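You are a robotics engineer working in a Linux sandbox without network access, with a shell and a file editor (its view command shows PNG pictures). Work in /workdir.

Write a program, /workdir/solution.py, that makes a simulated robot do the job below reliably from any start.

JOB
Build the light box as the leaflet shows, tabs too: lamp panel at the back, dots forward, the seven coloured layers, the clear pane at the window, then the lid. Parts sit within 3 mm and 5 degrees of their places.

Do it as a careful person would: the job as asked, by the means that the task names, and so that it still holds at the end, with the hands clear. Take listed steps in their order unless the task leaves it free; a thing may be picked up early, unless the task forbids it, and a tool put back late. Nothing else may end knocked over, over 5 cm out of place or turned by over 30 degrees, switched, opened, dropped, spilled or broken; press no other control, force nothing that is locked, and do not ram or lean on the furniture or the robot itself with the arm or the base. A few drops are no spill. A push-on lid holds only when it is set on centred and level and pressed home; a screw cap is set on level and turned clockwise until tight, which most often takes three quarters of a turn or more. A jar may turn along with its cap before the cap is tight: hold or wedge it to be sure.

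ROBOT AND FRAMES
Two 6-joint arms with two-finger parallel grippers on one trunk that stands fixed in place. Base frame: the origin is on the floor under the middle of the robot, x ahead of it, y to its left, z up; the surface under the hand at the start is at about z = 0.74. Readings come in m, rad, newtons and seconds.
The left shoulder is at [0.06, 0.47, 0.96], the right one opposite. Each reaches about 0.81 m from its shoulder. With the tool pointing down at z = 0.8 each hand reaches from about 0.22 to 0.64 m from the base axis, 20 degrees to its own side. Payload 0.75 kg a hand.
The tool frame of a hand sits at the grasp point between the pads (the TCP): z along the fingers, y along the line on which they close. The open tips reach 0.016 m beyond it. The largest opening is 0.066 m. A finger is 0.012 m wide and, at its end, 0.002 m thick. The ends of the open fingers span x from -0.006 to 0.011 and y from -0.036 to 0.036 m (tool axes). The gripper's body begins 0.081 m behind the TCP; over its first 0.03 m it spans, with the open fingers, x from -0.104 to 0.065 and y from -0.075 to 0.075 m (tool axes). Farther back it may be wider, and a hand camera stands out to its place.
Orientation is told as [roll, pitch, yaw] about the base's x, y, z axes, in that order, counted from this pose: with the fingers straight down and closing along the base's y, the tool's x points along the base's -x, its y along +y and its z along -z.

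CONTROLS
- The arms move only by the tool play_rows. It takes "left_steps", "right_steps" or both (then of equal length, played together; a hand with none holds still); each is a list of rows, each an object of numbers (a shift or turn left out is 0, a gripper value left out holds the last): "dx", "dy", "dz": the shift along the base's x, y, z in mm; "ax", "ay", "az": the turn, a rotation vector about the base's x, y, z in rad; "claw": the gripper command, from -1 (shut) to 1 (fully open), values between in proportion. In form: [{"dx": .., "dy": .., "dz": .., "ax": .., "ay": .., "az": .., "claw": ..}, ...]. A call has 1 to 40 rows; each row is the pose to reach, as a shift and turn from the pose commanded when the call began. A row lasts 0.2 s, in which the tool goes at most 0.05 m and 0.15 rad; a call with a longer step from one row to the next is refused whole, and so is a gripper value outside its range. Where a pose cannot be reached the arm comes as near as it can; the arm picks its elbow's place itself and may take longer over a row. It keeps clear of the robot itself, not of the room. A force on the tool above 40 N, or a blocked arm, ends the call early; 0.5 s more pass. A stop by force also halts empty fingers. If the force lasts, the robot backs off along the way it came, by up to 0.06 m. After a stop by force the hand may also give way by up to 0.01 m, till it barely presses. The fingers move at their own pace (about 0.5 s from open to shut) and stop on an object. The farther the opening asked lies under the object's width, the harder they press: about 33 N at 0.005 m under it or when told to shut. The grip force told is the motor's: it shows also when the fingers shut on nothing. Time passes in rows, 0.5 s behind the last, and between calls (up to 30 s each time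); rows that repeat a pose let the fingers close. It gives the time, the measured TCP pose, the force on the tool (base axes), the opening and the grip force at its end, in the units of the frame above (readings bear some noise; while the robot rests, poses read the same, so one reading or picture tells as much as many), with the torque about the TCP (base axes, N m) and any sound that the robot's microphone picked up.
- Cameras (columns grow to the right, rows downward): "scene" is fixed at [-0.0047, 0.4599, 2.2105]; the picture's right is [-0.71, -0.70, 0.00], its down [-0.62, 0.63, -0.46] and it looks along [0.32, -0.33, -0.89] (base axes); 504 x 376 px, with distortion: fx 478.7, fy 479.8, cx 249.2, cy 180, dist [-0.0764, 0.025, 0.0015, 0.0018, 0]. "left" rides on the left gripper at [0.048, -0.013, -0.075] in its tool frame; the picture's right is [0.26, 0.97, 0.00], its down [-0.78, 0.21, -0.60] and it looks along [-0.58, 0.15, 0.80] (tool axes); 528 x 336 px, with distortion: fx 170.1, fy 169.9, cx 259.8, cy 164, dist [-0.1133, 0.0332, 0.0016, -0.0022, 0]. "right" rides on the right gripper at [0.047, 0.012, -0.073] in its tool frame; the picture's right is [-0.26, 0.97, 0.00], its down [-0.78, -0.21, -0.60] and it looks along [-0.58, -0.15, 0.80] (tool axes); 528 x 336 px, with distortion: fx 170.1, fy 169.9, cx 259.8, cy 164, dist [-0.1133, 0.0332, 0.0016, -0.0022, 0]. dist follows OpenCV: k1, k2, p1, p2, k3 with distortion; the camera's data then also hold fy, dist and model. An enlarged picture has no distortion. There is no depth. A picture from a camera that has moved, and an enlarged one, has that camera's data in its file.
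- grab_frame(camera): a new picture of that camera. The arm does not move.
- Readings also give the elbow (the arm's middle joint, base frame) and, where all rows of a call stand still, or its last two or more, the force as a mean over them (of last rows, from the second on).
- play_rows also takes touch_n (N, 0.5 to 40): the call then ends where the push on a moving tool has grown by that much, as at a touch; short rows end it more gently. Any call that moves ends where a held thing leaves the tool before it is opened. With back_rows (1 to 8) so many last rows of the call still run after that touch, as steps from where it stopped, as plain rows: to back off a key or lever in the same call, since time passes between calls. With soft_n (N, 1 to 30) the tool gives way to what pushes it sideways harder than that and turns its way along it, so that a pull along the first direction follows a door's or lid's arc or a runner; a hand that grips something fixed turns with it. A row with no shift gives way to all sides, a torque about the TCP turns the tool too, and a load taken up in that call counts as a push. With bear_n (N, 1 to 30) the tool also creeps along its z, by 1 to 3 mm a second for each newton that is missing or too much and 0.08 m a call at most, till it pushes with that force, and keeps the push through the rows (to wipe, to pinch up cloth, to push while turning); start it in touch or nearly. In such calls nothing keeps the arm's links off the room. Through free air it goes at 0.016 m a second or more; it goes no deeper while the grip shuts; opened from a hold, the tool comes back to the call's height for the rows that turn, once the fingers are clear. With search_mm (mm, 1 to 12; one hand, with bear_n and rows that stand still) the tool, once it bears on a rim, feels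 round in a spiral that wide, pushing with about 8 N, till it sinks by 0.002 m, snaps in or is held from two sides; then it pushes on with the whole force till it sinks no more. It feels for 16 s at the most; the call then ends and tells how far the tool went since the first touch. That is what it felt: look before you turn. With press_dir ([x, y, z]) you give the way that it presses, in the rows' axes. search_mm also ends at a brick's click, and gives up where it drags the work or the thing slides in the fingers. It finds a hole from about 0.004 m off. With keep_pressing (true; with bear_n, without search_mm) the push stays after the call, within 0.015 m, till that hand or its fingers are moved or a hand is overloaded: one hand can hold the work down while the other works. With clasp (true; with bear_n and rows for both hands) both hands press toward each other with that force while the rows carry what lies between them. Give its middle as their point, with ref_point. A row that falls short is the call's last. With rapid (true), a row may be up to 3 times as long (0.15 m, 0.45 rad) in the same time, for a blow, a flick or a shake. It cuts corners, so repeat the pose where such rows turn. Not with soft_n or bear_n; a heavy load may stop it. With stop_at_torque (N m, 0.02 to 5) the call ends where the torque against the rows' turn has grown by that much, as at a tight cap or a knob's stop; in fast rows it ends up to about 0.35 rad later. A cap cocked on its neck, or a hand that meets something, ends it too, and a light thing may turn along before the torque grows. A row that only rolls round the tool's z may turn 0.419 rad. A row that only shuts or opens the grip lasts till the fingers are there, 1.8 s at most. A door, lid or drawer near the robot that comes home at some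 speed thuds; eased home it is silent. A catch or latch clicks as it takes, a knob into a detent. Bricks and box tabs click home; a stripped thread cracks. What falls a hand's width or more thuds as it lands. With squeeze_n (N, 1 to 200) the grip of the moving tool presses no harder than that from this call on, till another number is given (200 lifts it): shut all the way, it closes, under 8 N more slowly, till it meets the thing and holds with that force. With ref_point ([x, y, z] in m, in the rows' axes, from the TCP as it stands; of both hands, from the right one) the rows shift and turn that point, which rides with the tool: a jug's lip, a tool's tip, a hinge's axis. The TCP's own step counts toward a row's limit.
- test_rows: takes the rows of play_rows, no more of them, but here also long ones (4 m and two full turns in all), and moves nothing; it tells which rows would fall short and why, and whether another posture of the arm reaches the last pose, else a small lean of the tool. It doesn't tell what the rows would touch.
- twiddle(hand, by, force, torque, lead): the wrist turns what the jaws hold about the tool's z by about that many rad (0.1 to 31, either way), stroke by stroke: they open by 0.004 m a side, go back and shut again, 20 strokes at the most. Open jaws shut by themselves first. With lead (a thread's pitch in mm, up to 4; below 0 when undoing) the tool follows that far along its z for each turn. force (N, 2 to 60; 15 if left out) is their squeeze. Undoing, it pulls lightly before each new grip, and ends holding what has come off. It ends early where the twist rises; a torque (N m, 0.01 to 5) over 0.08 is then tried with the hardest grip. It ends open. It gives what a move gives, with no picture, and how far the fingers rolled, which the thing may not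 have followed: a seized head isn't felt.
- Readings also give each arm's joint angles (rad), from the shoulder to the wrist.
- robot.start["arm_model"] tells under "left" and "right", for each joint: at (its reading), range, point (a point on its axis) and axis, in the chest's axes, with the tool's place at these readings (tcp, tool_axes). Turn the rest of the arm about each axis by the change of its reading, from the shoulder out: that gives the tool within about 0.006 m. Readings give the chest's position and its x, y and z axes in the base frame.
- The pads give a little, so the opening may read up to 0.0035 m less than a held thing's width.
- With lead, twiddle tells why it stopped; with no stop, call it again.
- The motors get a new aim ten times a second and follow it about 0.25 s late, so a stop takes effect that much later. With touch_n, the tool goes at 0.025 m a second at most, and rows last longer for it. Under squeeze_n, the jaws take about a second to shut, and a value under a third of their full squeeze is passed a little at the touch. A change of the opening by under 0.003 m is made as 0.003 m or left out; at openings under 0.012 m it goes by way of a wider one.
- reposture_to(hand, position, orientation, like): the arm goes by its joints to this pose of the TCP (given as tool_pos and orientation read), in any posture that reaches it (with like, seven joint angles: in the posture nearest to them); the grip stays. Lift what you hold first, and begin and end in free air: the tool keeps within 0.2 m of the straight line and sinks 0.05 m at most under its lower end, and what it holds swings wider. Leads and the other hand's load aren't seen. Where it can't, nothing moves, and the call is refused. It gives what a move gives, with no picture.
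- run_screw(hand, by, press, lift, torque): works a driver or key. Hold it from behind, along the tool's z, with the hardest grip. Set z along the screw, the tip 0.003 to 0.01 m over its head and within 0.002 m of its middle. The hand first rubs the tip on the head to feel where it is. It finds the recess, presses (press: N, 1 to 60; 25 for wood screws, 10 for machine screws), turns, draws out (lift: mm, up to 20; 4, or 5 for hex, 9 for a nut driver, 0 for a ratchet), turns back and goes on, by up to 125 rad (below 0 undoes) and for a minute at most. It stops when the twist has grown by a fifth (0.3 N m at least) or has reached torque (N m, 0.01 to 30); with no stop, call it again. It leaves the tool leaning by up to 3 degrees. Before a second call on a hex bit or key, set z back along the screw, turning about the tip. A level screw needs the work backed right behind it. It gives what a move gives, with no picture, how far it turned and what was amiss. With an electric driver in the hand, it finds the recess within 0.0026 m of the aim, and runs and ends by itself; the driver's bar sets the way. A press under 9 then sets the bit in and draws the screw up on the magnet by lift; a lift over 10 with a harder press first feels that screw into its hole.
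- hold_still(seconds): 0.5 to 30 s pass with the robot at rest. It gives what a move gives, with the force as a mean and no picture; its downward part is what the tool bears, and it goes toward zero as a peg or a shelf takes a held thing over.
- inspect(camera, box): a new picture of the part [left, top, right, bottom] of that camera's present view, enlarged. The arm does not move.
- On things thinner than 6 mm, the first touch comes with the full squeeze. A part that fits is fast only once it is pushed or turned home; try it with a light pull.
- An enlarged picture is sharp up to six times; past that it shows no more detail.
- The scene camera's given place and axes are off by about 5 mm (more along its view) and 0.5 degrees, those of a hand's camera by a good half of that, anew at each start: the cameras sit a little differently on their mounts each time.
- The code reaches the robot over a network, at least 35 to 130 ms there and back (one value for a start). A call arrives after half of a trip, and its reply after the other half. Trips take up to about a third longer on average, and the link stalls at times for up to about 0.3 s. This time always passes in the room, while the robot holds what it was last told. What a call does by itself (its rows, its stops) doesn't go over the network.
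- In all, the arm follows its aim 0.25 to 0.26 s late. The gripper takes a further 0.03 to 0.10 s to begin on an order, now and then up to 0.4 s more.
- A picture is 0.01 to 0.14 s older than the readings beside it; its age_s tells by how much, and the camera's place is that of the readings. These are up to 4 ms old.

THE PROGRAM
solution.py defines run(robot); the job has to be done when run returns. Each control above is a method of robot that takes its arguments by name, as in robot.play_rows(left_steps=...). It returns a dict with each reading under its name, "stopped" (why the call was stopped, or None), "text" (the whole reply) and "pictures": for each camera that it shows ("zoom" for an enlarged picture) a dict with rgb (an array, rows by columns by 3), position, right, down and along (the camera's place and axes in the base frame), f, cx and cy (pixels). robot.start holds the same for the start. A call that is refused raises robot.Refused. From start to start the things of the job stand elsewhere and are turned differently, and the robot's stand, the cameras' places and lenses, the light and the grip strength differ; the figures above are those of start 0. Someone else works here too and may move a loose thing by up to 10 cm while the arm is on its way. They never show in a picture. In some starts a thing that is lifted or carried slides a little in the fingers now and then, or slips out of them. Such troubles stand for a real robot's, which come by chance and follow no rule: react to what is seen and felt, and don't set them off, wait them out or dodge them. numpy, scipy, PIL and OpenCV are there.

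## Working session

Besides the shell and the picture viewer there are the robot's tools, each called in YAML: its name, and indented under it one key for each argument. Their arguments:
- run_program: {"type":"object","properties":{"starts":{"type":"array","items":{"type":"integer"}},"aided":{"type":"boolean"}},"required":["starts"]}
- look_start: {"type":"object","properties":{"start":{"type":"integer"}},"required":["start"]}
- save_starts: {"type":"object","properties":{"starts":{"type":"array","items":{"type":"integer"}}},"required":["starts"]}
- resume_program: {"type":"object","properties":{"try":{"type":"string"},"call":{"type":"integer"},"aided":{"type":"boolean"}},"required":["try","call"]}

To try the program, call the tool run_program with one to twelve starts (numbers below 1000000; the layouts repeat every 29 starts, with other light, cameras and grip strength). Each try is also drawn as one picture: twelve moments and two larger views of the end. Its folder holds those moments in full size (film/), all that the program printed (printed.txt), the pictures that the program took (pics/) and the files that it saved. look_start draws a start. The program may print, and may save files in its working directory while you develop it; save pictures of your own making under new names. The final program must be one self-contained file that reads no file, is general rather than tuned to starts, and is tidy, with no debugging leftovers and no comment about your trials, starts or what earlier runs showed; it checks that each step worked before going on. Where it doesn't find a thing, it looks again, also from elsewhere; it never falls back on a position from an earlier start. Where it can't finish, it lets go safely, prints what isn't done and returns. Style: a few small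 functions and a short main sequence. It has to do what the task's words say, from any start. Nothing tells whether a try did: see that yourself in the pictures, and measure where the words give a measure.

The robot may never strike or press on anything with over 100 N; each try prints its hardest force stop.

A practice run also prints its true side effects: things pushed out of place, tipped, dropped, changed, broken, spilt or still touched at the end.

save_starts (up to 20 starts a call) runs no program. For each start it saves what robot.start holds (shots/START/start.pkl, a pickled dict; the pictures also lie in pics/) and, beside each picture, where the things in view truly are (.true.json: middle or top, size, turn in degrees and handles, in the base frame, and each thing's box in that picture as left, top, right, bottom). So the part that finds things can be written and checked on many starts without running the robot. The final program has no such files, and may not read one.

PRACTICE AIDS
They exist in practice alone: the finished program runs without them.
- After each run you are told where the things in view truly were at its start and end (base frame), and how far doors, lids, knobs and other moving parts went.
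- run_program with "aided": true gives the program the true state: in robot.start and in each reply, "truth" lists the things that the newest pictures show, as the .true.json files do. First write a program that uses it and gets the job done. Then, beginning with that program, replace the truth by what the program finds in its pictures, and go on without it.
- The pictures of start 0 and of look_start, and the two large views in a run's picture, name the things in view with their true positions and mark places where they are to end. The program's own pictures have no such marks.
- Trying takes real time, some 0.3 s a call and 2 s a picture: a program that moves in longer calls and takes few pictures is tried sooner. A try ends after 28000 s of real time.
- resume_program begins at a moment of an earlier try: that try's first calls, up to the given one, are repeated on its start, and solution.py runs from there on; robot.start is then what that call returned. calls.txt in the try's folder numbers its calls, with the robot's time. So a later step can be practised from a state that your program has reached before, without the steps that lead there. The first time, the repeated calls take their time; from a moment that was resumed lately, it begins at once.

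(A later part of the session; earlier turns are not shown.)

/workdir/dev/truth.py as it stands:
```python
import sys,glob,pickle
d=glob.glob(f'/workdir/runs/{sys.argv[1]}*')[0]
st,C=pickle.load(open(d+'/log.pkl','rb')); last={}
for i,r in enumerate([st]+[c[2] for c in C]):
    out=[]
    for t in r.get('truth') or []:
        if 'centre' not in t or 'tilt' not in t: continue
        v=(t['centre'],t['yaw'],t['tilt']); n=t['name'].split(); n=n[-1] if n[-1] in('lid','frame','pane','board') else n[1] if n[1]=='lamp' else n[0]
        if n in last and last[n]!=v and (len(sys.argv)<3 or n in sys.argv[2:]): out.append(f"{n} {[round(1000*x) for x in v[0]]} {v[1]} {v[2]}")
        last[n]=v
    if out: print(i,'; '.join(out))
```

```bash
cd /workdir; cat dev/p5_cards.py
```

```text
# ---------------------------------------------------------------- handling

def take(arm, thing, width):
    """Shut the fingers on a thing of that width in mm."""
    arm.grip(SHUT)
    note('take', thing.name[:5], arm.opening * 1000)
    if not max(width - 3.5, 0.3) < arm.opening / MM < width + 2:
        arm.grip(NARROW if width < 10 else HALF)
        raise Trouble(f"the fingers missed the {thing.name}")
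    if thing.carrier is None:
        thing.home = thing.pose
    thing.side = arm.side
    thing.hand_to(arm.hand)


def track(cell, arm, thing, slide):
    """Measure where a held thing is, by the other hand's camera or, for a card, by both hands' cameras."""
    other, still = cell.arms[-arm.side], cell.built()
    eyes = {other: FRONT_BOX} if thing is cell.lid else {arm: WIDE_BOX, other: FRONT_BOX}
    views = [sight(cell, eye, still, eye.camera.look(box)) for eye, box in eyes.items()]
    spread, hands = about(-thing.local[:3, 3]) @ thing.play * slide, cell.hands()
    if not match(views, [thing], thing, spread, still + hands, 0.6):
        raise Trouble(f"the {thing.name} is not where the hand should hold it")
    refine(views, still + [thing], {thing: spread, **{eye.hand: eye.doubt() / 3 for eye in eyes}}, hands)
    note("held", thing.name[:5], gap(thing.seat, inv(cell.frame.pose) @ thing.pose), gap(np.eye(4), thing.local @ corner_grip(arm.side)) if thing is not cell.lid else "", [support([v], [thing], still + hands) for v in views], [support([v], still, [thing] + hands) for v in views])


def strays(thing, goal):
    """How many mm at most the thing's lower corners are off a goal pose, along each of its axes."""
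    corners = np.array(list(product(*thing.boxes[0, :2], [0])))
    return np.abs(place(inv(goal) @ thing.pose, corners) - corners).max(0) / MM


def bring(cell, arm, thing, offset, slide=1.0, **how):
    """Carry a held thing to an offset (mm) from its seat; tells how far it is seen to stray from there."""
    goal = cell.frame.pose @ shifted(thing.seat, np.array(offset) * MM)
    arm.move(goal @ inv(thing.local), **how)
    track(cell, arm, thing, slide)
    return strays(thing, goal)


def ease_in(cell, arm, thing, over, tolerance, inside, shortfall):
    """Line the thing up over the frame and lower it past the rim; where it catches, aim a little the other way."""
    aside = np.zeros(3)
    for attempt in range(14):
        if all(bring(cell, arm, thing, aside + over, then=up(-10), pace=0.008) < np.add(tolerance, 0.05 * attempt)):
            sag = arm.sag
            if all(bring(cell, arm, thing, aside + inside, 2, pace=0.004) < [3.5, 3.5, shortfall]):
                return
            miss = gap(thing.seat, inv(cell.frame.pose) @ thing.pose)[:2] / MM - inside[:2]
            arm.sag, aside[:2] = sag, np.clip(0.5 * (aside[:2] - miss), -1, 1)
            note("CAUGHT", aside / 1000)
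    raise Trouble(f"the {thing.name} does not go in")


def let_go(arm, thing, claw, carrier=None):
    """Open the fingers and back away."""
    arm.grip(claw)
    thing.hand_to(carrier)
    arm.move(shifted(back(arm.hand.pose, 30), up(10)), pace=0.01)
    arm.move(arm.easiest([shifted(back(arm.hand.pose, mm), up(rise)) for mm, rise in ((30, 50), (70, 0), (100, -60))]))


def watch(cell, side, thing):
    """Bring a hand's camera to where it sees the thing's seat."""
    cell.arms[side].move(cell.frame.pose @ thing.lookout(side), claw=OPEN)


def sits(cell, side, thing):
    """Whether that hand's camera shows the thing in its seat."""
    arm, others, thing.local = cell.arms[side], cell.others([thing]), thing.seat
    watch(cell, side, thing)
    view = sight(cell, arm, cell.built(), arm.camera.look(FRONT_BOX))
    seen = match([view], [thing], thing, thing.settling, others, 0.5)
    note("seated", seen, gap(thing.seat, thing.local), support([view], [thing], others), strays(thing, cell.frame.pose @ thing.seat) / 1000)
    return seen and all(strays(thing, cell.frame.pose @ thing.seat) < [3, 3, 4])


def check_seat(cell, thing):
    """Make sure that a thing that was let go sits in its place; in doubt, look with the other hand."""
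    if not sits(cell, -thing.side, thing):
        withdraw(cell.arms[-thing.side])
        if not sits(cell, thing.side, thing):
            thing.hand_to(None if thing is cell.lid else cell.frame)
            raise Trouble(f"the {thing.name} does not sit in its place")
        withdraw(cell.arms[thing.side])
    thing.local = thing.seat
    cell.done.append(thing)


# ---------------------------------------------------------------- cards

def corner_grip(side):
    """The tool's pose, in a card's frame, with the pads on the top bar near the corner of that side."""
    return pointing([0, side * 56 * MM, 83 * MM], -side * np.pi / 2, 0.87)


def check_rack(cell, arm, card):
    """Fix the hand's pose against the rack, and measure how the cards lean in it."""
    row = [other for other in cell.cards if other.side == card.side and other not in cell.done]
    things = row + [cell.racks[card.side], cell.frame]
    view, lean = sight(cell, arm, things, arm.camera.look(WIDE_BOX)), doubt([1.2, 0.5, 0.1], [0.1, 1.5, 0.4])
    for other in row:
        locate([view], [other], other, lean, things + [arm.hand])
    refine([view], things, {arm.hand: arm.doubt(), **{other: lean for other in row}}, [arm.hand])
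    arm.learn()
    note("rack", gap(nudge(card.pose, gap(card.pose, np.eye(4)) * [0, 0, 0, 0.6, 0.6, 0]) @ corner_grip(arm.side), arm.hand.pose), support([view], things, [arm.hand]), support([view], [card], things + [arm.hand]))
    if support([view], [card], things + [arm.hand]) < 0.4:
        raise Trouble(f"the {card.name} is not where it stood")


def pick_card(cell, arm, card):
    """Close in on the card's outer corner, checking on the way, and draw it out of the rack."""
    def grip():
        """The corner grip on the card as it will stand when the fingers have pushed it nearly upright."""
        return nudge(card.pose, gap(card.pose, np.eye(4)) * [0, 0, 0, 0.6, 0.6, 0]) @ corner_grip(arm.side)

    above = shifted(back(grip(), 30), [-0.03, 0, 0.07])
    arm.move(shifted(above, up(40)), above, claw=HALF)
    check_rack(cell, arm, card)
    arm.move(back(grip(), 28), pace=0.015, claw=NARROW)
    check_rack(cell, arm, card)
    for attempt in range(5):
        arm.move(grip(), pace=0.008)
        check_rack(cell, arm, card)
        if all(np.abs(gap(grip(), arm.hand.pose)[:3]) < (np.array([2.2, 3, 3]) + 0.3 * attempt) * MM):
            break
    take(arm, card, 2)
    card.local[1, 3] = 0
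    arm.move(shifted(arm.hand.pose, up(30)), pace=0.008)
    if card.pose[2, 3] < card.home[2, 3] + 12 * MM:
        let_go(arm, card, NARROW)
        raise Trouble(f"the {card.name} sticks in the rack")
    arm.move(shifted(arm.hand.pose, [-0.012, 0, 0.145]))


def slipped(card):
    """Whether a held card lies too far off the corner grip to be put in."""
    miss = gap(np.eye(4), card.local @ corner_grip(card.side))
    return np.hypot(miss[0], miss[2]) > 9 * MM or not -0.1 < miss[4] < 0.22


def swings(cell, eye, card):
    """Fit the held card to that hand's view, from each angle it may have swung by: pairs of support and pose."""
    view, known, fits = sight(cell, eye, cell.built(), eye.camera.look(TALL_BOX)), card.local, []
    for angle in np.arange(-0.6 if slipped(card) else 0, 1.4, 0.15):
        card.local = pose(up(np.clip(25 * angle, 0, 12)), turn([0, angle, 0])) @ inv(corner_grip(card.side))
        locate([view], [card], card, about(-card.local[:3, 3]) @ doubt([5, 4, 6], [2, 5, 2]), cell.hands())
        fits.append((support([view], [card], cell.hands()), card.local))
    note("swings", card.name[:5], gap(np.eye(4), max(fits, key=lambda fit: fit[0])[1] @ corner_grip(card.side)), [fit[0] for fit in fits])
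    card.local = known
    return fits


def check_grip(cell, arm, card):
    """Show the card to the other hand's camera, so high that it clears the frame even if it has swung down."""
    other, proper = cell.arms[-arm.side], inv(corner_grip(arm.side))
    watch(cell, other.side, card)
    arm.move(cell.frame.pose @ shifted(card.seat, [0, arm.side * 0.05, 0.175]) @ corner_grip(arm.side))
    sight(cell, arm, cell.built(), arm.camera.look(WIDE_BOX))
    fits = [(0.58, proper)] + swings(cell, other, card)
    if all(edges < 0.75 for edges, _ in fits):
        other.move(cell.frame.pose @ pointing([-0.15, other.side * 0.03, 0.26], arm.side * 0.35, 0.68))
        fits += swings(cell, other, card)
    _, card.local = max(fits, key=lambda fit: fit[0])
    note("grip", card.name[:5], slipped(card), gap(np.eye(4), card.local @ corner_grip(card.side)), [max(fit[0] for fit in fits)])
    if not slipped(card):
        card.local = proper


def leaning(tool, least, most):
    """The tool pose, turned about its pads as far as is needed to keep its lean within bounds."""
    lean = np.arccos(-tool[2, 2])
    return tool @ pose(up(7), turn([0, lean - np.clip(lean, least, most), 0])) @ pose(up(-7))


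def hand_over(cell, arm, card):
    """Pass a card to the other hand, which takes it afresh by its free corner. A card that has swung
    down may hang by a mere tip, so it is passed as it hangs and set upright by the new grip."""
    def grip():
        return leaning(card.pose @ corner_grip(other.side), 0.65, 1.1)

    def look(slide):
        view = sight(cell, other, cell.built(), other.camera.look(FRONT_BOX))
        locate([view], [card], card, about(-card.local[:3, 3]) @ card.play * slide, cell.built() + cell.hands())
        note("near", card.name[:5], gap(np.eye(4), card.local @ corner_grip(arm.side)), gap(grip(), other.hand.pose)[:3], support([view], [card], cell.built() + cell.hands()))
        return support([view], [card], cell.built() + cell.hands())

    other, tool = cell.arms[-arm.side], leaning(cell.frame.pose @ inv(card.local), 0.55, 0.87)
    meeting = place(cell.frame.pose, [min(card.seat[0, 3], -0.02), 0, 0.2]) * [1, 0.5, 1]
    watch(cell, other.side, card)
    arm.move(shifted(tool, meeting - place(tool @ card.local, up(42))), pace=0.015)
    if look(3) < 0.5:
        raise Trouble(f"the {card.name} is not where the hand should hold it")
    other.move(back(grip(), 90), claw=NARROW)
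    for short in (40, 25, 0, 0):
        other.move(back(grip(), short), pace=0.01)
        look(1.5)
    take(other, card, 2)
    let_go(arm, card, NARROW, other.hand)


def insert_card(cell, arm, card):
    """Lead the card into its slot as far as the fingers clear the rim and the tabs; it slides the rest of the way."""
    watch(cell, -arm.side, card)
    bring(cell, arm, card, [0, arm.side * 10, 130], 3)
    arm.move(cell.frame.pose @ shifted(card.seat, up(110)) @ inv(card.local), pace=0.01)
    ease_in(cell, arm, card, [0, arm.side * 1.1, 93], [2.0, 1.1, 4], [0, arm.side * 0.6, 75], 5)
    beside_tab = cell.done and cell.done[-1].tab * arm.side > 30
    arm.move(cell.frame.pose @ shifted(card.seat, up(40 if beside_tab else 25)) @ inv(card.local), pace=0.006)
    let_go(arm, card, AJAR, cell.frame)


def fit_card(cell, card):
    """Bring a card into its slot, from whichever stage it has reached."""
    if card.carrier is None:
        pick_card(cell, cell.arms[card.side], card)
    if card.carrier is not cell.frame:
        check_grip(cell, cell.arms[card.side], card)
        for _ in range(4):
            if slipped(card):
                hand_over(cell, cell.arms[card.side], card)
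        insert_card(cell, cell.arms[card.side], card)
    check_seat(cell, card)
```

```bash
cd /workdir; cp /tmp/final_1930.py solution.py; grep -n "teal" runs/057_start208/notes.txt | head -40; python dev/truth.py 057_start208 teal 2>&1 | head -60; diff dev/p5_cards.py /tmp/dev_bak_1930/p5_cards.py; diff dev/p2_kit.py /tmp/dev_bak_1930/p2_kit.py
```

```text
12:[15] find teal layer 0.97/0.89 0.64/0.90 0.44/0.25
87:[195] take teal  0.6
88:[201] swings teal  [ 0.4 -0.2  0.3  2.2  6.  -4.6] [1.0, 1.0, 1.0, 0.63, 0.39, 0.38, 0.39, 0.36, 0.46, 0.36]
89:[201] grip teal  False [ 0.4 -0.2  0.3  2.2  6.  -4.6] [1.0]
90:[205] held teal  [  0.3   9.4 127.9   6.5   9.3   5.9] [ 0.  -0.   0.5 -0.5  8.1 -7.5] [0.95, 1.0] [0.8, 0.89]
91:[209] held teal  [-0.2  3.2 91.5  6.4 -0.2  3.4] [ 0.1  0.1  1.1  1.1 11.8 -8.6] [0.74, 0.97] [0.78, 0.91]
92:[212] held teal  [ 0.5  1.8 93.6  2.1  0.9  1.9] [-0.   0.1  1.3  1.9 14.3 -9.1] [0.59, 0.96] [0.77, 0.9]
93:[215] held teal  [ -0.4   0.6  75.3  -1.1 -15.5   0.7] [  0.1   0.    1.4 -10.6  13.8  -3.2] [0.69, 0.97] [0.8, 0.87]
95:[225]   poor teal layer 1 [ 0.1  0.   7.3 -2.2 -1.6  0.3] 0.5
96:[225]   poor teal layer 1 [ 0.2 -0.   7.4 -2.8 -3.5  0.5] 0.47
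98:[225] TROUBLE the teal layer does not sit in its place
112:[242]   poor teal layer 1 [-0.   0.  -2.4 -0.3 -0.4  0. ] 0.33
113:[242]   poor teal layer 1 [ 0.2  0.   7.  -3.  -2.4  0.4] 0.55
115:[246]   poor teal layer 1 [ 0.1  0.   7.2 -4.3 -1.2  0.4] 0.52
116:[246]   poor teal layer 1 [ 0.1 -0.   7.5 -5.8 -2.4  0.7] 0.6
118:[246] TROUBLE the teal layer does not sit in its place
132:[264]   poor teal layer 1 [ 0.2 -0.   6.9 -3.2 -2.   0.7] 0.6
133:[264]   poor teal layer 1 [ 0.3 -0.1  7.  -4.2 -4.5  1.3] 0.61
135:[268]   poor teal layer 1 [ 0.1  0.   7.3 -2.4 -0.5  0.2] 0.62
136:[268]   poor teal layer 1 [ 0.1  0.   7.2 -4.5 -1.7  0.3] 0.6
138:[268] TROUBLE the teal layer does not sit in its place
153:[289]   poor teal layer 1 [ 0.1 -0.   7.1 -1.9 -1.8  0.3] 0.51
154:[289]   poor teal layer 1 [ 0.2 -0.   7.4 -3.7 -3.1  0.6] 0.53
156:[289] TROUBLE the teal layer does not sit in its place
170:[306]   poor teal layer 1 [-0.   0.1 10.7 -2.8  1.7  0.4] 0.44
171:[306]   poor teal layer 1 [-0.1  0.1 10.9 -3.4  3.1  0.7] 0.44
173:[310]   poor teal layer 1 [ 0.2 -0.   7.5 -3.4 -1.7  0.4] 0.59
174:[310]   poor teal layer 1 [ 0.2  0.   7.5 -4.9 -3.4  0.4] 0.58
176:[310] TROUBLE the teal layer does not sit in its place
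190:[328]   poor teal layer 1 [ 0.1  0.   0.8 -3.6 -1.1  0.2] 0.42
191:[328]   poor teal layer 1 [ 0.1  0.   0.8 -4.6 -2.2  0.1] 0.4
193:[332]   poor teal layer 1 [ 0.2  0.   6.9 -2.7 -1.8  0.1] 0.51
194:[332]   poor teal layer 1 [ 0.3  0.   7.  -3.4 -3.6  0.1] 0.52
196:[332] TROUBLE the teal layer does not sit in its place
210:[349]   poor teal layer 1 [-0.1  0.1 -2.7 -2.1 -0.5  0.2] 0.42
211:[349]   poor teal layer 1 [ 0.1  0.2 13.7 -2.2  0.3  0.3] 0.46
213:[353]   poor teal layer 1 [ 0.2  0.   7.1 -3.6 -1.3  0.4] 0.52
214:[353]   poor teal layer 1 [ 0.3  0.   7.2 -5.4 -3.6  0.6] 0.51
216:[353] TROUBLE the teal layer does not sit in its place
231:[374]   poor teal layer 1 [ 0.2  0.1  6.9 -4.7 -1.1  0.3] 0.52
22 teal [450, 235, 801] -90.0 0
195 teal [451, 235, 802] -90.0 1
196 teal [452, 235, 834] -90.0 1
197 teal [441, 230, 983] -90.0 2
198 teal [442, 230, 984] -90.0 2
199 teal [483, 80, 980] -90.0 0
203 teal [485, 39, 937] -90.0 1
206 teal [482, 33, 918] -90.0 1
207 teal [483, 33, 901] -90.0 0
210 teal [484, 32, 903] -90.0 0
213 teal [483, 31, 885] -90.0 1
215 teal [482, 31, 885] -90.0 1
216 teal [484, 31, 850] -90.0 0
217 teal [484, 31, 852] -90.0 2
8d7
<     note('take', thing.name[:5], arm.opening * 1000)
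96,97c95,96
<     """The tool's pose, in a card's frame, with the pads on the top bar near the corner of that side."""
<     return pointing([0, side * 56 * MM, 83 * MM], -side * np.pi / 2, 0.87)
---
>     """The tool's pose, in a card's frame, with the fingertips on the top corner of that side."""
>     return pointing([0, side * 65 * MM, 80 * MM], -side * np.pi / 2, 0.87)
136c135
<     arm.move(shifted(arm.hand.pose, [-0.012, 0, 0.145]))
---
>     arm.move(shifted(arm.hand.pose, up(148)))
206c205
<     """Lead the card into its slot as far as the fingers clear the rim and the tabs; it slides the rest of the way."""
---
>     """Lead the card into its slot and down as far as the fingers clear the rim; it slides the rest of the way."""
211,212c210
<     beside_tab = cell.done and cell.done[-1].tab * arm.side > 30
<     arm.move(cell.frame.pose @ shifted(card.seat, up(40 if beside_tab else 25)) @ inv(card.local), pace=0.006)
---
>     arm.move(cell.frame.pose @ shifted(card.seat, up(27)) @ inv(card.local), pace=0.006)
59c59
<         self.tab, self.seat = tab, pose(np.array([(4 - LEAFLET.index((name, tab))) * PITCH, 0, FLOOR]) * MM)
---
>         self.seat = pose(np.array([(4 - LEAFLET.index((name, tab))) * PITCH, 0, FLOOR]) * MM)
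```

```bash
cd /workdir; cat dev/p2_kit.py; cat dev/p7_main.py
```

```text
# ---------------------------------------------------------------- the kit (mm)

BOARD = 0.748                                             # height of the board that the kit stands on, m
RIM, FLOOR, PITCH = 93, 8, 11                             # the frame's top, its floor, and from slot to slot
LEAFLET = [("lamp panel", 42), ("pink layer", -42), ("orange layer", -14), ("yellow layer", 14),
           ("green layer", 42), ("teal layer", -42), ("blue layer", -14), ("purple layer", 14),
           ("clear pane", 42)]                            # from the back to the window, with each tab's place


def mirrored(x, y, z):
    return [(x, y, z), (x, (-y[1], -y[0]), z)]


def grid(xs, ys, zs):
    return np.array(list(product(xs, ys, zs))) * MM


def border(x, y, z):
    """Points round a level rectangle."""
    return np.r_[grid([-x, x], np.linspace(-y, y, 5), [z]), grid(np.linspace(-x, x, 5)[1:-1], [-y, y], [z])]


class Frame(Thing):
    """The box, with its window toward -x. Marks are weighted colours at points on and around a thing."""

    marks = [("white", 1, border(53, 68, RIM)), ("slate", 0.5, border(72, 88, 0)),
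             ("white", -0.5, np.r_[border(70, 86, 0), border(66, 82, RIM)])]

    def __init__(self):
        inside = (-65.6, 65.6)
        boxes = mirrored((-57.3, 57.3), (65.6, 72.8), (0, RIM)) + [
            ((52, 57.3), inside, (0, RIM)), ((-57.3, -52), inside, (84.4, RIM)), ((-57.3, -52), inside, (0, 13.8)),
            ((-52, 52), inside, (0, FLOOR))]
        for x in (np.arange(10) - 4.5) * PITCH:
            boxes += mirrored((max(x - 4, -52), min(x + 4, 52)), (59.6, 65.6), (FLOOR, 89.4))
            boxes += mirrored((x - 1.5, x + 1.5), (59.6, 65.6), (RIM - 1, RIM))
        super().__init__("frame", boxes)


class Part(Thing):
    """A thing with a seat in the frame. It has some play in the fingers, and some settling in its seat."""

    home = side = None                                    # where it was taken from, and by which hand


class Card(Part):
    play, settling = doubt([1, 0.5, 1], [0.4, 0.9, 0.4]), doubt([0.5, 0.5, 4], [0.5, 0.3, 0.2])

    def __init__(self, name, tab):
        bar = {"lamp panel": 0, "clear pane": 5}.get(name, 8)
        y, z, low = 65 - bar, 85 - bar, 5 if name == "clear pane" else 62
        window = [[(-1, -y, z), (-1, y, z)], [(-1, y, low), (-1, y, z)], [(-1, -y, low), (-1, -y, z)]]
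        super().__init__(name, [((-1, 1), (-65, 65), (0, 85)), ((-1, 1), (tab - 11, tab + 11), (85, 107))],
                         window if bar else [])
        colour = {"lamp panel": "red", "clear pane": "white"}.get(name, name.split()[0])
        body = colour if bar else "white"
        self.tab, self.seat = tab, pose(np.array([(4 - LEAFLET.index((name, tab))) * PITCH, 0, FLOOR]) * MM)
        self.marks = [(colour, 0.7, grid([0], [tab - 7, tab, tab + 7], [92, 103])),
                      (body, 0.3, grid([0], np.linspace(-62, 62, 9), [83])),
                      (colour, -0.4, grid([0], [tab - 17, tab + 17], [98, 104])),
                      (body, -0.3, grid([0], [-70, 70], [78, 84])),
                      (body, -0.2, grid([5], [-tab - 8, -tab + 8], [90]))]

    @staticmethod
    def lookout(side):
        """The tool pose, from the frame, at which that hand's camera sees the seat."""
        return pointing([-0.15, side * 0.03, 0.22], -side * 0.1, 0.85)


class Lid(Part):
    play, settling = doubt(1.6, 0.8), doubt(2, 1.5)
    marks = [("wood", 1, np.r_[border(56, 72, 37), border(30, 40, 37)]), ("wood", -0.8, border(72, 88, 20))]

    def __init__(self):
        knob = [(10 * np.cos(a), 10 * np.sin(a), 57) for a in np.linspace(0, 2 * np.pi, 17)]
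        super().__init__("lid", [((-61.8, 61.8), (-77.2, 77.2), (0, 37))], list(zip(knob, knob[1:])))
        self.seat = pose(up(RIM - 8))

    @staticmethod
    def lookout(side):
        return pointing([-0.08, side * 0.165, 0.21], -side * 1.1, 0.85)


def rack(cards):
    """The two rails that hold a row of cards."""
    feet = np.array([card.pose[:3, 3] for card in cards])
    return Thing("rack", mirrored((-14, np.ptp(feet[:, 0]) / MM + 14), (37, 53), (0, 22.2)),
                 local=pose([feet[:, 0].min(), feet[:, 1].mean(), BOARD]))


def fingertips(arm):
    lines = np.array([[(7.7, -0.1, 16), (-2, -0.1, 16)], [(-2, -0.1, 16), (-11.5, 2.6, -10)],
                      [(7.7, 2.4, 16), (12.9, 13.9, -10)]]) + [0, arm.opening / MM / 2, 0]
    return Thing("fingertips", lines=np.r_[lines, lines * [1, -1, 1]], carrier=arm.hand)


def finger_boxes(opening):
    """Stepped boxes round the fingers: what they hide from a camera."""
    boxes, y = [], opening / MM / 2
    for z in (6, -4, -16, -30, -50):
        depth = 16 - z
        boxes += mirrored((-3 - 0.37 * depth, 9 + 0.25 * depth), (y, y + 4 + 0.5 * depth), (z, min(z + 20, 17)))
    return np.array(boxes) * MM


# ---------------------------------------------------------------- the job

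def over_seat(cell, part):
    """Whether the part was last known in or above its seat."""
    return np.linalg.norm(gap(cell.frame.pose @ part.seat, part.pose)[:2]) < 25 * MM


def recover(cell, arm):
    """Give up a part that has slipped out of the fingers, and take the hand out of the way."""
    part = cell.held(arm)
    if part and arm.opening < 0.3 * MM:
        part.hand_to(cell.frame if over_seat(cell, part) else None)
    withdraw(arm, loaded=cell.held(arm) is not None)


def survey(cell):
    """Take the hands out of the way and see where things are now."""
    for arm in cell.arms.values():
        recover(cell, arm)
        arm.errors.clear()
        if not cell.held(arm):
            calibrate(arm)
    if cell.lid.side is None or not over_seat(cell, cell.lid):
        find_frame(cell)
    if any(card.carrier is None for card in cell.cards) and not any(map(cell.held, cell.arms.values())):
        find_cards(cell)


def retire(cell, arm):
    """Set down what the hand still holds where it came from, or in a nearer slot of the racks; park the hand."""
    recover(cell, arm)
    part = cell.held(arm)
    if part:
        homes = [part.home] if part is cell.lid else [card.home for card in [part] + cell.done]
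        tool = arm.easiest([home @ inv(part.local) for home in homes])
        for height, pace in ((150, 0.035), (2 if part is cell.lid else 24, 0.008)):
            arm.move(shifted(tool, up(height)), pace=pace)
        let_go(arm, part, HALF)
        withdraw(arm)


def run(robot):
    cell = Cell(robot)
    while cell.tries < 10:
        try:
            survey(cell)
            for card in cell.cards[len(cell.done):]:
                fit_card(cell, card)
            fit_lid(cell, cell.lid)
            break
        except (Trouble, robot.Refused) as trouble:
            note("TROUBLE", trouble)
            print("Trouble:", trouble)
            cell.tries += 1
    for arm in cell.arms.values():
        try:
            retire(cell, arm)
        except (Trouble, robot.Refused) as trouble:
            print("Trouble:", trouble)
    missing = [part.name for part in cell.cards + [cell.lid] if part not in cell.done]
    print("Not in place: " + ", ".join(missing) if missing else "The light box is built.")
```

```bash
cd /workdir; ls runs | awk -F_ '{print $1}' | uniq -c | tail -14; ls -d runs/056* runs/057* runs/055* runs/054* 2>/dev/null | tr '\n' ' '; echo; cat dev/events.py; for r in 056 057; do python dev/events.py $r 2>&1 | tail -30; done; grep -n "AJAR" dev/p3_arm.py | head -3
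```

```text
      5 044
     12 045
      3 046
     12 047
      1 048
      1 049
      1 050
      1 051
      1 052
      1 053
      1 054
      1 055
      5 056
      8 057
runs/054_start306 runs/055_start215 runs/056_start116 runs/056_start213 runs/056_start214 runs/056_start24 runs/056_start306 runs/057_start116 runs/057_start164 runs/057_start196 runs/057_start205 runs/057_start208 runs/057_start212 runs/057_start213 runs/057_start234 
"""events.py RUNPREFIX...: moments at which a held thing moved relative to the hand, by truth"""
import glob,sys,pickle,numpy as np
from scipy.spatial.transform import Rotation as R
for d in sorted(sum((glob.glob(f'/workdir/runs/{a}*') for a in sys.argv[1:]),[])):
    try: st,C=pickle.load(open(d+'/log.pkl','rb'))
    except Exception: continue
    out=[]; prev={}; n0={}
    for i,(n,k,r) in enumerate(C,1):
        if n!='play_rows': continue
        T={t['name']:t for t in r.get('truth') or [] if 'centre' in t and 'tilt' in t and t['centre'][2]>0.76 and 'frame' not in t['name'] and 'leaflet' not in t['name']}
        for h in('left','right'):
            if h+'_steps' not in k: continue
            p=np.array(r[h+'_tool_pos']); shut=r[h+'_grip_force']>10
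            if h in prev and prev[h][0] in T and shut:
                nm,dist,tilt,t0=prev[h]; t=T[nm]; dd=np.linalg.norm(p-t['centre']); n0[h]+=1
                if abs(dd-dist)>0.007 or (t['tilt']-tilt>6): out.append(f"{nm.split()[0 if 'lid' not in nm else -1][:5]}@{i} move{n0[h]} t+{r['t']-t0:.0f} d{1000*(dd-dist):.0f} tilt{t['tilt']}")
                prev[h]=(nm,dd,t['tilt'],t0)
            elif shut and T and h not in prev:
                nm=min(T,key=lambda a:np.linalg.norm(p-T[a]['centre'])); prev[h]=(nm,np.linalg.norm(p-T[nm]['centre']),T[nm]['tilt'],r['t']); n0[h]=0
            elif not shut: prev.pop(h,None)
    if out: print(d[14:],' | '.join(out[:7]))
056_start116 yello@115 move1 t+2 d1 tilt9
056_start214 lid@335 move2 t+11 d9 tilt2
057_start196 clear@260 move1 t+2 d16 tilt0 | clear@261 move2 t+4 d127 tilt0 | clear@263 move3 t+10 d26 tilt0 | clear@270 move5 t+16 d-10 tilt0 | clear@271 move6 t+18 d-11 tilt0 | clear@286 move11 t+32 d-8 tilt0 | clear@289 move12 t+36 d11 tilt0
057_start212 yello@121 move1 t+2 d1 tilt9 | teal@191 move1 t+2 d2 tilt10
5:OPEN, HALF, NARROW, AJAR, SHUT = 1.0, 0.3, -0.35, -0.7, -1.0
```

```bash
cd /workdir; cat dev/p3_arm.py; cat dev/slides.py
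```

```text
# ---------------------------------------------------------------- arms

OPEN, HALF, NARROW, AJAR, SHUT = 1.0, 0.3, -0.35, -0.7, -1.0


class Arm:
    """One arm, steered in joint space so that friction and the readings' errors can be allowed for."""

    JOINTS = [0, 1, 3, 4, 5, 6]
    LENGTH = 0.606                                        # from the shoulder to the wrist, stretched out
    PLAY = np.array([4.5, 15, 9, 4.5, 4.5, 4.5]) * 0.001  # half the dead band of each joint, rad
    WANDER = np.array([10, 12, 15, 45, 45, 45]) * 0.001   # how far each joint may be from its reading

    def __init__(self, robot, name):
        start, model = robot.start, robot.start["arm_model"][name]
        self.robot, self.name, self.side = robot, name, SIDE[name]
        self.chest = pose(start["chest position"], np.array(start["chest axes"]).T)
        self.zero, self.limits, self.points, self.axes = (
            np.array(model[key], float)[self.JOINTS] for key in ("at", "range", "point", "axis"))
        self.axes /= np.linalg.norm(self.axes, axis=1)[:, None]
        self.flange = pose(model["tcp"], np.array(model["tool_axes"]).T)
        self.errors = []                                  # pairs of (read angles, error seen there)
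        self.hand = Thing(name + " hand")
        self.read(start)
        self.order, self.slack, self.sag = self.angles, np.zeros(6), np.zeros(6)
        self.camera = Camera(robot, name, self.hand)

    def read(self, reply):
        self.angles = np.array(reply[self.name + "_joint angles"])[self.JOINTS]
        self.opening = reply[self.name + "_opening"]
        shift, twist = self.error(self.angles)
        self.hand.local = shifted(self.forward(self.angles + twist), shift)
        self.hand.boxes = finger_boxes(self.opening)

    def forward(self, q, jacobian=False):
        T, lines = self.chest, []
        for point, axis, R in zip(self.points, self.axes, turn(self.axes * (q - self.zero)[:, None])):
            lines.append((place(T, point), T[:3, :3] @ axis))
            T = T @ pose(point - R @ point, R)
        T = T @ self.flange
        if jacobian:
            points, axes = np.swapaxes(lines, 0, 1)
            return T, np.c_[np.cross(axes, T[:3, 3] - points), axes].T
        return T

    def inverse(self, goal, q):
        for _ in range(30):
            T, J = self.forward(q, True)
            miss = gap(T, goal)
            if np.abs(miss).max() < 1e-6:
                break
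            step = np.linalg.solve(J.T @ J + 1e-5 * np.eye(6), J.T @ miss)
            q = q + step / max(1, np.abs(step).max() / 0.3)
        return q

    def learn(self):
        """Keep in mind how the hand, as just seen, differs from its readings: by a shift and a twist of the wrist."""
        twist = np.zeros(6)
        for _ in range(4):
            T, J = self.forward(self.angles + twist, True)
            miss = gap(T, self.hand.pose)
            twist[3:] += np.linalg.solve(J[3:, 3:], miss[3:])
        self.errors.append((self.angles, np.r_[miss[:3], twist]))

    def error(self, q):
        """The shift and twist to expect where the joints read q."""
        if not self.errors:
            return np.zeros(3), np.zeros(6)
        places, errors = map(np.array, zip(*self.errors[::-1]))
        weights = (0.6 ** np.arange(len(places)) + 0.02) / (((places - q) ** 2).sum(1) + 0.002) ** 2
        return np.split(weights @ errors / weights.sum(), [3])

    def doubt(self):
        """How far off the hand may be; less so near postures in which it has been seen."""
        novelty = min([0.8] + [np.linalg.norm(self.angles - at) for at, _ in self.errors]) + 0.2
        return np.c_[self.forward(self.angles, True)[1] * self.WANDER, doubt(6, 0)[:, :3]] * novelty

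    def wrist(self, goals):
        """The wrist's bearing and elevation from the shoulder at these tool poses, and half the elbow's bend."""
        x, y, z = np.moveaxis(goals[..., :3, :] @ [0, 0, -0.2, 1] - place(self.chest, self.points[1]), -1, 0)
        half = np.arccos(np.minimum(np.sqrt(x ** 2 + y ** 2 + z ** 2) / self.LENGTH, 1))
        return np.arctan2(y, x), np.arctan2(z, np.hypot(x, y)), half

    def ease(self, goals):
        """About how far the arm stays from the end of its reach and from a straight wrist at these tool poses, rad."""
        bearing, elevation, half = self.wrist(goals)
        pitch = elevation - half
        forearm = np.stack([np.cos(bearing) * np.cos(pitch), np.sin(bearing) * np.cos(pitch), np.sin(pitch)], -1)
        bend = np.arccos((forearm * goals[..., :3, 2]).sum(-1))
        return np.minimum(2 * (half + np.minimum(elevation, 0.1)) - 0.2, bend)

    def easiest(self, goals):
        """The first of these tool poses that the arm reaches with ease, or else the easiest."""
        return max(goals, key=lambda goal: min(self.ease(goal), 0.35))

    def posture(self, goal):
        """What the joints read at a tool pose, with the elbow up and the wrist bent down; None if out of reach."""
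        bearing, elevation, half = self.wrist(goal)
        q = np.array([-self.side * bearing, 1.37 - elevation - half, max(0.2 + 2 * half, 0.4), 0, 0, 0])
        q[3:] = Rotation.from_matrix(self.forward(q)[:3, :3].T @ goal[:3, :3]).as_euler("ZYZ")
        q[[3, 5]] *= -self.side
        for _ in range(2):
            shift, twist = self.error(q)
            q = self.inverse(shifted(goal, -shift), q + twist) - twist
        there = np.abs(gap(self.forward(q + twist), shifted(goal, -shift))).max() < MM
        free = np.all((q > self.limits[:, 0] + 0.02) & (q < self.limits[:, 1] - 0.02))
        return q if there and free and q[2] > 0.3 and q[4] > 0.12 else None

    def path(self, goals, pace):
        """Joint angles, row by row, that lead the tool through the goals at so many m a row."""
        path = [self.angles]
        for goal in goals:
            q0, q1 = path[-1], self.posture(goal)
            if q1 is None:
                raise Trouble(f"the {self.name} arm cannot reach {goal[:3, 3].round(3)}")
            between = [self.forward(q) for q in np.linspace(q0, q1, 9)]
            p0, p1 = between[0][:3, 3], between[-1][:3, 3]
            swing = 8 * max(np.linalg.norm(gap(A, B)[3:]) for A, B in zip(between, between[1:]))
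            n = int(max(np.linalg.norm(p1 - p0) / pace, swing / min(0.11, 5 * pace))) + 1
            for k in np.arange(1, n + 1) / n:
                q = q0 + k * (q1 - q0)
                path.append(self.inverse(pose(p0 + k * (p1 - p0), self.forward(q)[:3, :3]), q))
        return path

    def move(self, *goals, pace=0.035, then=None, claw=None):
        """Carry the tool along straight lines. `then` is the shift that will follow: the joints run
        up to the goal in that sense, so that they land repeatably and go on without a dead band."""
        path = self.path(goals, pace)
        if then is not None:
            sense = np.sign(self.inverse(shifted(self.forward(path[-1]), then), path[-1]) - path[-1])
            path += [path[-1] - sense * self.PLAY * k for k in (1, 1, 0.6, 0.3, 0)]
        orders = [self.order]
        for before, q in zip(path, path[1:]):
            self.slack = np.clip(self.slack + 8 * (q - before), -self.PLAY, self.PLAY)
            order = q + self.sag + self.slack
            step = gap(self.forward(orders[-1]), self.forward(order))
            n = int(max(np.linalg.norm(step[:3]) / 0.046, np.linalg.norm(step[3:]) / 0.14)) + 1
            orders += list(np.linspace(orders[-1], order, n + 1)[1:])
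        self.play(orders[1:] + orders[-1:], claw)
        trust = min(1, 0.45 + np.linalg.norm(path[-1] - path[0]))
        self.sag = self.sag + trust * (self.order - self.slack - self.angles - self.sag)

    def grip(self, claw):
        self.play([self.order] * 3, claw)

    def play(self, orders, claw):
        """Send joint angles as rows of tool poses."""
        for batch in (orders[k:k + 40] for k in range(0, len(orders), 40)):
            origin, rows = self.forward(self.order), []
            for q in batch:
                step = gap(origin, self.forward(q)) * [1000, 1000, 1000, 1, 1, 1]
                rows.append(dict(zip(("dx", "dy", "dz", "ax", "ay", "az"), map(float, step))))
                if claw is not None:
                    rows[-1]["claw"] = claw
            reply = self.robot.play_rows(**{self.name + "_steps": rows})
            self.order = batch[-1]
            self.read(reply)
            if reply["stopped"]:
                self.order, self.slack = self.angles, np.zeros(6)
                raise Trouble(f"the {self.name} arm was stopped: {reply['stopped']}")
import re,glob,sys,numpy as np,pickle
for d in sorted(sum((glob.glob(f'/workdir/runs/{a}*') for a in sys.argv[1:]),[])):
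    out=[]; last=None
    for l in open(d+'/notes.txt'):
        m=re.match(r'\[(\d+)\] (?:held|card) (\w+) +\[([^\]]*)\] +\[([^\]]*)\]',l)
        if m and m[2]!=last and m[2]!='lid':
            v=np.array(m[4].split(),float); out.append(f"{m[2][:2]} {v[0]:.0f},{v[2]:.0f},{v[4]:.0f}"); last=m[2]
    print(d[14:],' '.join(out))
    st,C=pickle.load(open(d+'/log.pkl','rb')); last={}
    for i,r in enumerate([st]+[c[2] for c in C]):
        for t in r.get('truth') or []:
            n=t['name']
            if 'centre' in t and 'tilt' in t:
                c=np.array(t['centre'])
                if n in last and np.linalg.norm(c-last[n])>0.012 and abs(c[2]-last[n][2])<0.003 and c[2]<0.806: print('   moved',i,n,last[n],c)
                last[n]=c
```

```bash
cd /workdir; for r in 03 04; do python dev/events.py $r 2>&1 | cut -c1-260 | tail -40; done; for d in runs/056* runs/057*; do echo $d $(grep -c TROUBLE $d/notes.txt) $(grep -c CAUGHT $d/notes.txt) $(grep -c "^\[[0-9]*\] near" $d/notes.txt); done
```

```text
030_start125 lid@351 move1 t+6 d134 tilt11 | lid@352 move2 t+10 d276 tilt11
030_start132 lid@356 move1 t+5 d127 tilt8 | lid@357 move2 t+9 d283 tilt8 | lid@384 move3 t+11 d-8 tilt5
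031_start116 purpl@234 move1 t+2 d4 tilt9
031_start149 lid@410 move4 t+22 d1 tilt30 | lid@418 move7 t+38 d-10 tilt32 | lid@424 move8 t+52 d9 tilt57 | lid@502 move4 t+12 d1 tilt30
033_start174 teal@248 move8 t+24 d2 tilt31 | teal@263 move13 t+53 d1 tilt31
033_start176 yello@140 move8 t+21 d2 tilt31 | purpl@311 move8 t+26 d2 tilt32
033_start179 orang@118 move9 t+27 d-9 tilt30 | orang@126 move10 t+43 d9 tilt6 | green@219 move4 t+22 d-2 tilt30 | teal@295 move10 t+27 d-9 tilt33 | teal@303 move11 t+42 d9 tilt13 | lid@497 move1 t+2 d45 tilt0 | lid@501 move2 t+7 d171 tilt0
033_start180 white@60 move15 t+42 d12 tilt31 | white@68 move16 t+59 d-10 tilt3 | pink@126 move11 t+40 d-9 tilt31 | pink@131 move12 t+52 d8 tilt4 | yello@237 move11 t+35 d10 tilt31 | yello@245 move12 t+51 d-11 tilt4 | yello@258 move18 t+69 d11 tilt32
033_start182 pink@76 move6 t+27 d-6 tilt30 | blue@276 move9 t+35 d-7 tilt30 | blue@297 move16 t+69 d-6 tilt29
033_start184 yello@140 move9 t+23 d-6 tilt33 | green@200 move10 t+36 d-3 tilt35 | clear@383 move6 t+26 d-4 tilt33 | lid@446 move1 t+2 d43 tilt0 | lid@451 move2 t+8 d171 tilt0 | lid@452 move3 t+12 d331 tilt0 | lid@530 move2 t+10 d8 tilt2
033_start186 orang@129 move8 t+23 d-6 tilt32 | yello@176 move2 t+4 d14 tilt33 | yello@211 move6 t+35 d3 tilt30 | purpl@367 move12 t+37 d-6 tilt33 | lid@485 move10 t+38 d1 tilt20 | lid@500 move15 t+71 d0 tilt20 | lid@515 move20 t+100 d0 tilt20
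033_start192 white@33 move6 t+16 d-4 tilt31 | blue@275 move4 t+22 d-11 tilt30 | blue@280 move5 t+33 d10 tilt5 | clear@407 move8 t+31 d-10 tilt30 | clear@411 move9 t+41 d9 tilt5 | lid@553 move2 t+11 d11 tilt2
034_start174 teal@217 move9 t+28 d1 tilt31 | teal@245 move18 t+70 d1 tilt31 | teal@260 move23 t+98 d1 tilt32 | teal@273 move27 t+125 d1 tilt32 | teal@286 move31 t+152 d2 tilt31
034_start175 white@33 move6 t+17 d-6 tilt32
034_start181 white@37 move8 t+21 d-0 tilt32 | pink@97 move9 t+33 d-6 tilt31 | yello@193 move6 t+15 d0 tilt31 | lid@462 move6 t+31 d-4 tilt7
034_start183 orang@102 move8 t+25 d0 tilt34 | yello@155 move9 t+23 d0 tilt35 | yello@179 move14 t+61 d0 tilt34 | green@236 move8 t+31 d7 tilt31 | green@240 move9 t+41 d-7 tilt5 | lid@449 move5 t+25 d5 tilt16 | lid@464 move10 t+56 d5 tilt19
034_start187 white@37 move8 t+22 d4 tilt31 | pink@98 move9 t+34 d-2 tilt31
034_start190 white@35 move8 t+23 d8 tilt34 | white@74 move3 t+25 d-10 tilt31 | white@79 move4 t+36 d9 tilt8 | white@89 move7 t+51 d-10 tilt35 | white@93 move8 t+61 d10 tilt8 | white@119 move3 t+18 d7 tilt35 | white@127 move4 t+34 d-7 tilt6
040_start200 pink@87 move3 t+11 d0 tilt25 | orang@154 move3 t+10 d-0 tilt17 | yello@203 move3 t+11 d-1 tilt34 | green@274 move3 t+11 d1 tilt10 | teal@319 move3 t+11 d-0 tilt30 | blue@381 move3 t+11 d-0 tilt32 | purpl@454 move1 t+2 d4 tilt11
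040_start205 pink@84 move3 t+10 d-4 tilt24 | orang@152 move3 t+11 d-0 tilt18 | yello@201 move3 t+12 d1 tilt33 | green@277 move3 t+10 d-1 tilt10 | teal@318 move3 t+12 d1 tilt29 | blue@391 move3 t+11 d-5 tilt32 | purpl@458 move3 t+11 d0 tilt15
040_start221 pink@90 move3 t+10 d-4 tilt24 | orang@155 move3 t+11 d0 tilt25 | yello@223 move3 t+7 d-2 tilt31 | green@293 move3 t+10 d-1 tilt13 | teal@345 move3 t+7 d1 tilt29 | blue@409 move3 t+11 d-5 tilt32 | blue@451 move3 t+20 d-1 tilt7
041_start200 white@30 move3 t+8 d-0 tilt21 | orang@180 move3 t+10 d1 tilt10 | yello@210 move3 t+6 d-0 tilt14 | green@261 move3 t+6 d1 tilt8 | teal@313 move3 t+6 d0 tilt17 | blue@362 move3 t+6 d0 tilt20 | purpl@429 move3 t+11 d0 tilt29
041_start221 white@26 move3 t+8 d-1 tilt19 | pink@75 move3 t+7 d-6 tilt32 | orang@140 move3 t+12 d-1 tilt26 | yello@208 move3 t+6 d-0 tilt18 | green@262 move3 t+6 d-3 tilt20 | teal@324 move3 t+11 d-0 tilt22 | blue@397 move3 t+11 d-5 tilt32
041_start225 white@29 move3 t+8 d2 tilt17 | green@72 move1 t+2 d13 tilt0 | green@73 move2 t+3 d125 tilt0 | green@75 move3 t+6 d27 tilt0 | green@78 move4 t+10 d62 tilt0 | orang@137 move3 t+11 d1 tilt13 | yello@172 move3 t+6 d2 tilt17
041_start234 white@27 move3 t+7 d1 tilt11 | pink@63 move3 t+11 d-1 tilt10 | orang@109 move3 t+6 d2 tilt28 | yello@176 move3 t+6 d1 tilt20 | green@240 move1 t+2 d1 tilt15 | green@241 move2 t+3 d0 tilt23 | green@243 move3 t+10 d-1 tilt31
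042_start186 lid@166 move68 t+162 d19 tilt3 | lid@167 move69 t+164 d43 tilt3 | lid@173 move70 t+174 d40 tilt3 | lid@174 move71 t+177 d379 tilt3
043_start201 white@23 move1 t+2 d7 tilt1 | white@24 move2 t+5 d130 tilt0 | white@25 move3 t+11 d200 tilt0 | pink@83 move2 t+4 d86 tilt33 | pink@88 move3 t+13 d25 tilt33 | pink@89 move4 t+18 d161 tilt33
043_start202 pink@121 move3 t+8 d2 tilt28 | orang@189 move3 t+10 d-1 tilt14 | yello@238 move3 t+10 d-1 tilt8 | green@289 move3 t+6 d-0 tilt21 | blue@452 move3 t+11 d-0 tilt12 | purpl@491 move3 t+12 d-2 tilt34 | clear@578 move3 t+7 d-1 tilt12
043_start203 white@26 move3 t+8 d2 tilt19 | orang@128 move3 t+11 d2 tilt26 | yello@190 move3 t+6 d3 tilt15 | green@266 move3 t+6 d1 tilt11 | teal@296 move3 t+11 d1 tilt10 | purpl@367 move3 t+11 d1 tilt27 | clear@429 move3 t+11 d0 tilt10
043_start204 white@26 move3 t+8 d-1 tilt11 | pink@75 move3 t+6 d-1 tilt22 | orang@141 move3 t+10 d-1 tilt13 | yello@195 move3 t+10 d-2 tilt13 | green@256 move3 t+6 d-1 tilt19 | teal@318 move3 t+10 d-0 tilt21 | blue@455 move3 t+8 d-1 tilt14
043_start206 pink@62 move3 t+12 d0 tilt32 | orang@124 move3 t+10 d1 tilt28 | yello@224 move3 t+7 d1 tilt13 | teal@330 move3 t+10 d0 tilt19 | blue@412 move3 t+11 d-1 tilt26 | purpl@476 move3 t+10 d0 tilt16 | clear@560 move3 t+7 d-2 tilt17
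043_start250 white@26 move3 t+7 d-1 tilt10 | white@39 move9 t+23 d-2 tilt10 | orang@153 move3 t+6 d-0 tilt10 | green@221 move3 t+11 d-6 tilt31 | teal@301 move3 t+8 d-1 tilt30 | blue@368 move3 t+10 d-3 tilt25 | purpl@430 move3 t+11 d-1 tilt26
044_start201 white@26 move3 t+8 d-0 tilt15 | pink@75 move3 t+6 d-1 tilt8 | orang@106 move3 t+10 d-0 tilt8 | yello@140 move3 t+6 d0 tilt19 | green@215 move3 t+11 d-0 tilt19 | teal@281 move3 t+11 d-1 tilt29 | teal@301 move1 t+13 d-7 tilt1
044_start202 white@44 move3 t+8 d-2 tilt8 | pink@118 move3 t+8 d1 tilt28 | orang@187 move3 t+10 d-0 tilt14 | yello@246 move3 t+10 d-2 tilt8 | green@277 move3 t+11 d1 tilt21 | blue@406 move3 t+11 d-1 tilt11 | purpl@445 move3 t+12 d-2 tilt34
044_start207 white@26 move3 t+7 d3 tilt19 | orang@122 move3 t+11 d2 tilt26 | yello@190 move3 t+6 d2 tilt14 | green@266 move3 t+6 d0 tilt11 | teal@297 move3 t+11 d-0 tilt9 | blue@333 move3 t+11 d0 tilt8 | purpl@368 move3 t+11 d2 tilt27
044_start221 white@26 move3 t+8 d-1 tilt19 | pink@78 move3 t+6 d-6 tilt32 | orang@141 move3 t+11 d-1 tilt25 | orang@168 move3 t+22 d-0 tilt13 | yello@222 move3 t+6 d-1 tilt20 | green@290 move3 t+10 d-3 tilt22 | teal@356 move3 t+11 d-1 tilt22
044_start254 white@26 move3 t+8 d1 tilt18 | green@73 move1 t+2 d11 tilt0 | green@74 move2 t+4 d123 tilt0 | green@76 move3 t+7 d34 tilt0 | green@80 move4 t+11 d66 tilt0 | pink@123 move4 t+28 d-4 tilt7 | orang@173 move3 t+6 d0 tilt8
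045_start210 lid@363 move2 t+12 d14 tilt2
045_start213 yello@122 move1 t+2 d6 tilt9 | lid@351 move2 t+11 d8 tilt1
045_start214 teal@203 move1 t+2 d5 tilt8 | lid@351 move2 t+11 d9 tilt1
045_start215 white@42 move5 t+34 d2 tilt45
046_start196 lid@458 move27 t+86 d-36 tilt10 | lid@465 move29 t+102 d34 tilt7
048_start306 orang@109 move1 t+2 d3 tilt10
runs/056_start116 0 1 5
runs/056_start213 1 0 0
runs/056_start214 0 0 0
runs/056_start24 0 3 0
runs/056_start306 0 2 0
runs/057_start116 0 0 5
runs/057_start164 0 0 0
runs/057_start196 0 3 0
runs/057_start205 0 0 0
runs/057_start208 10 0 0
runs/057_start212 0 2 0
runs/057_start213 0 3 0
runs/057_start234 0 0 0
```

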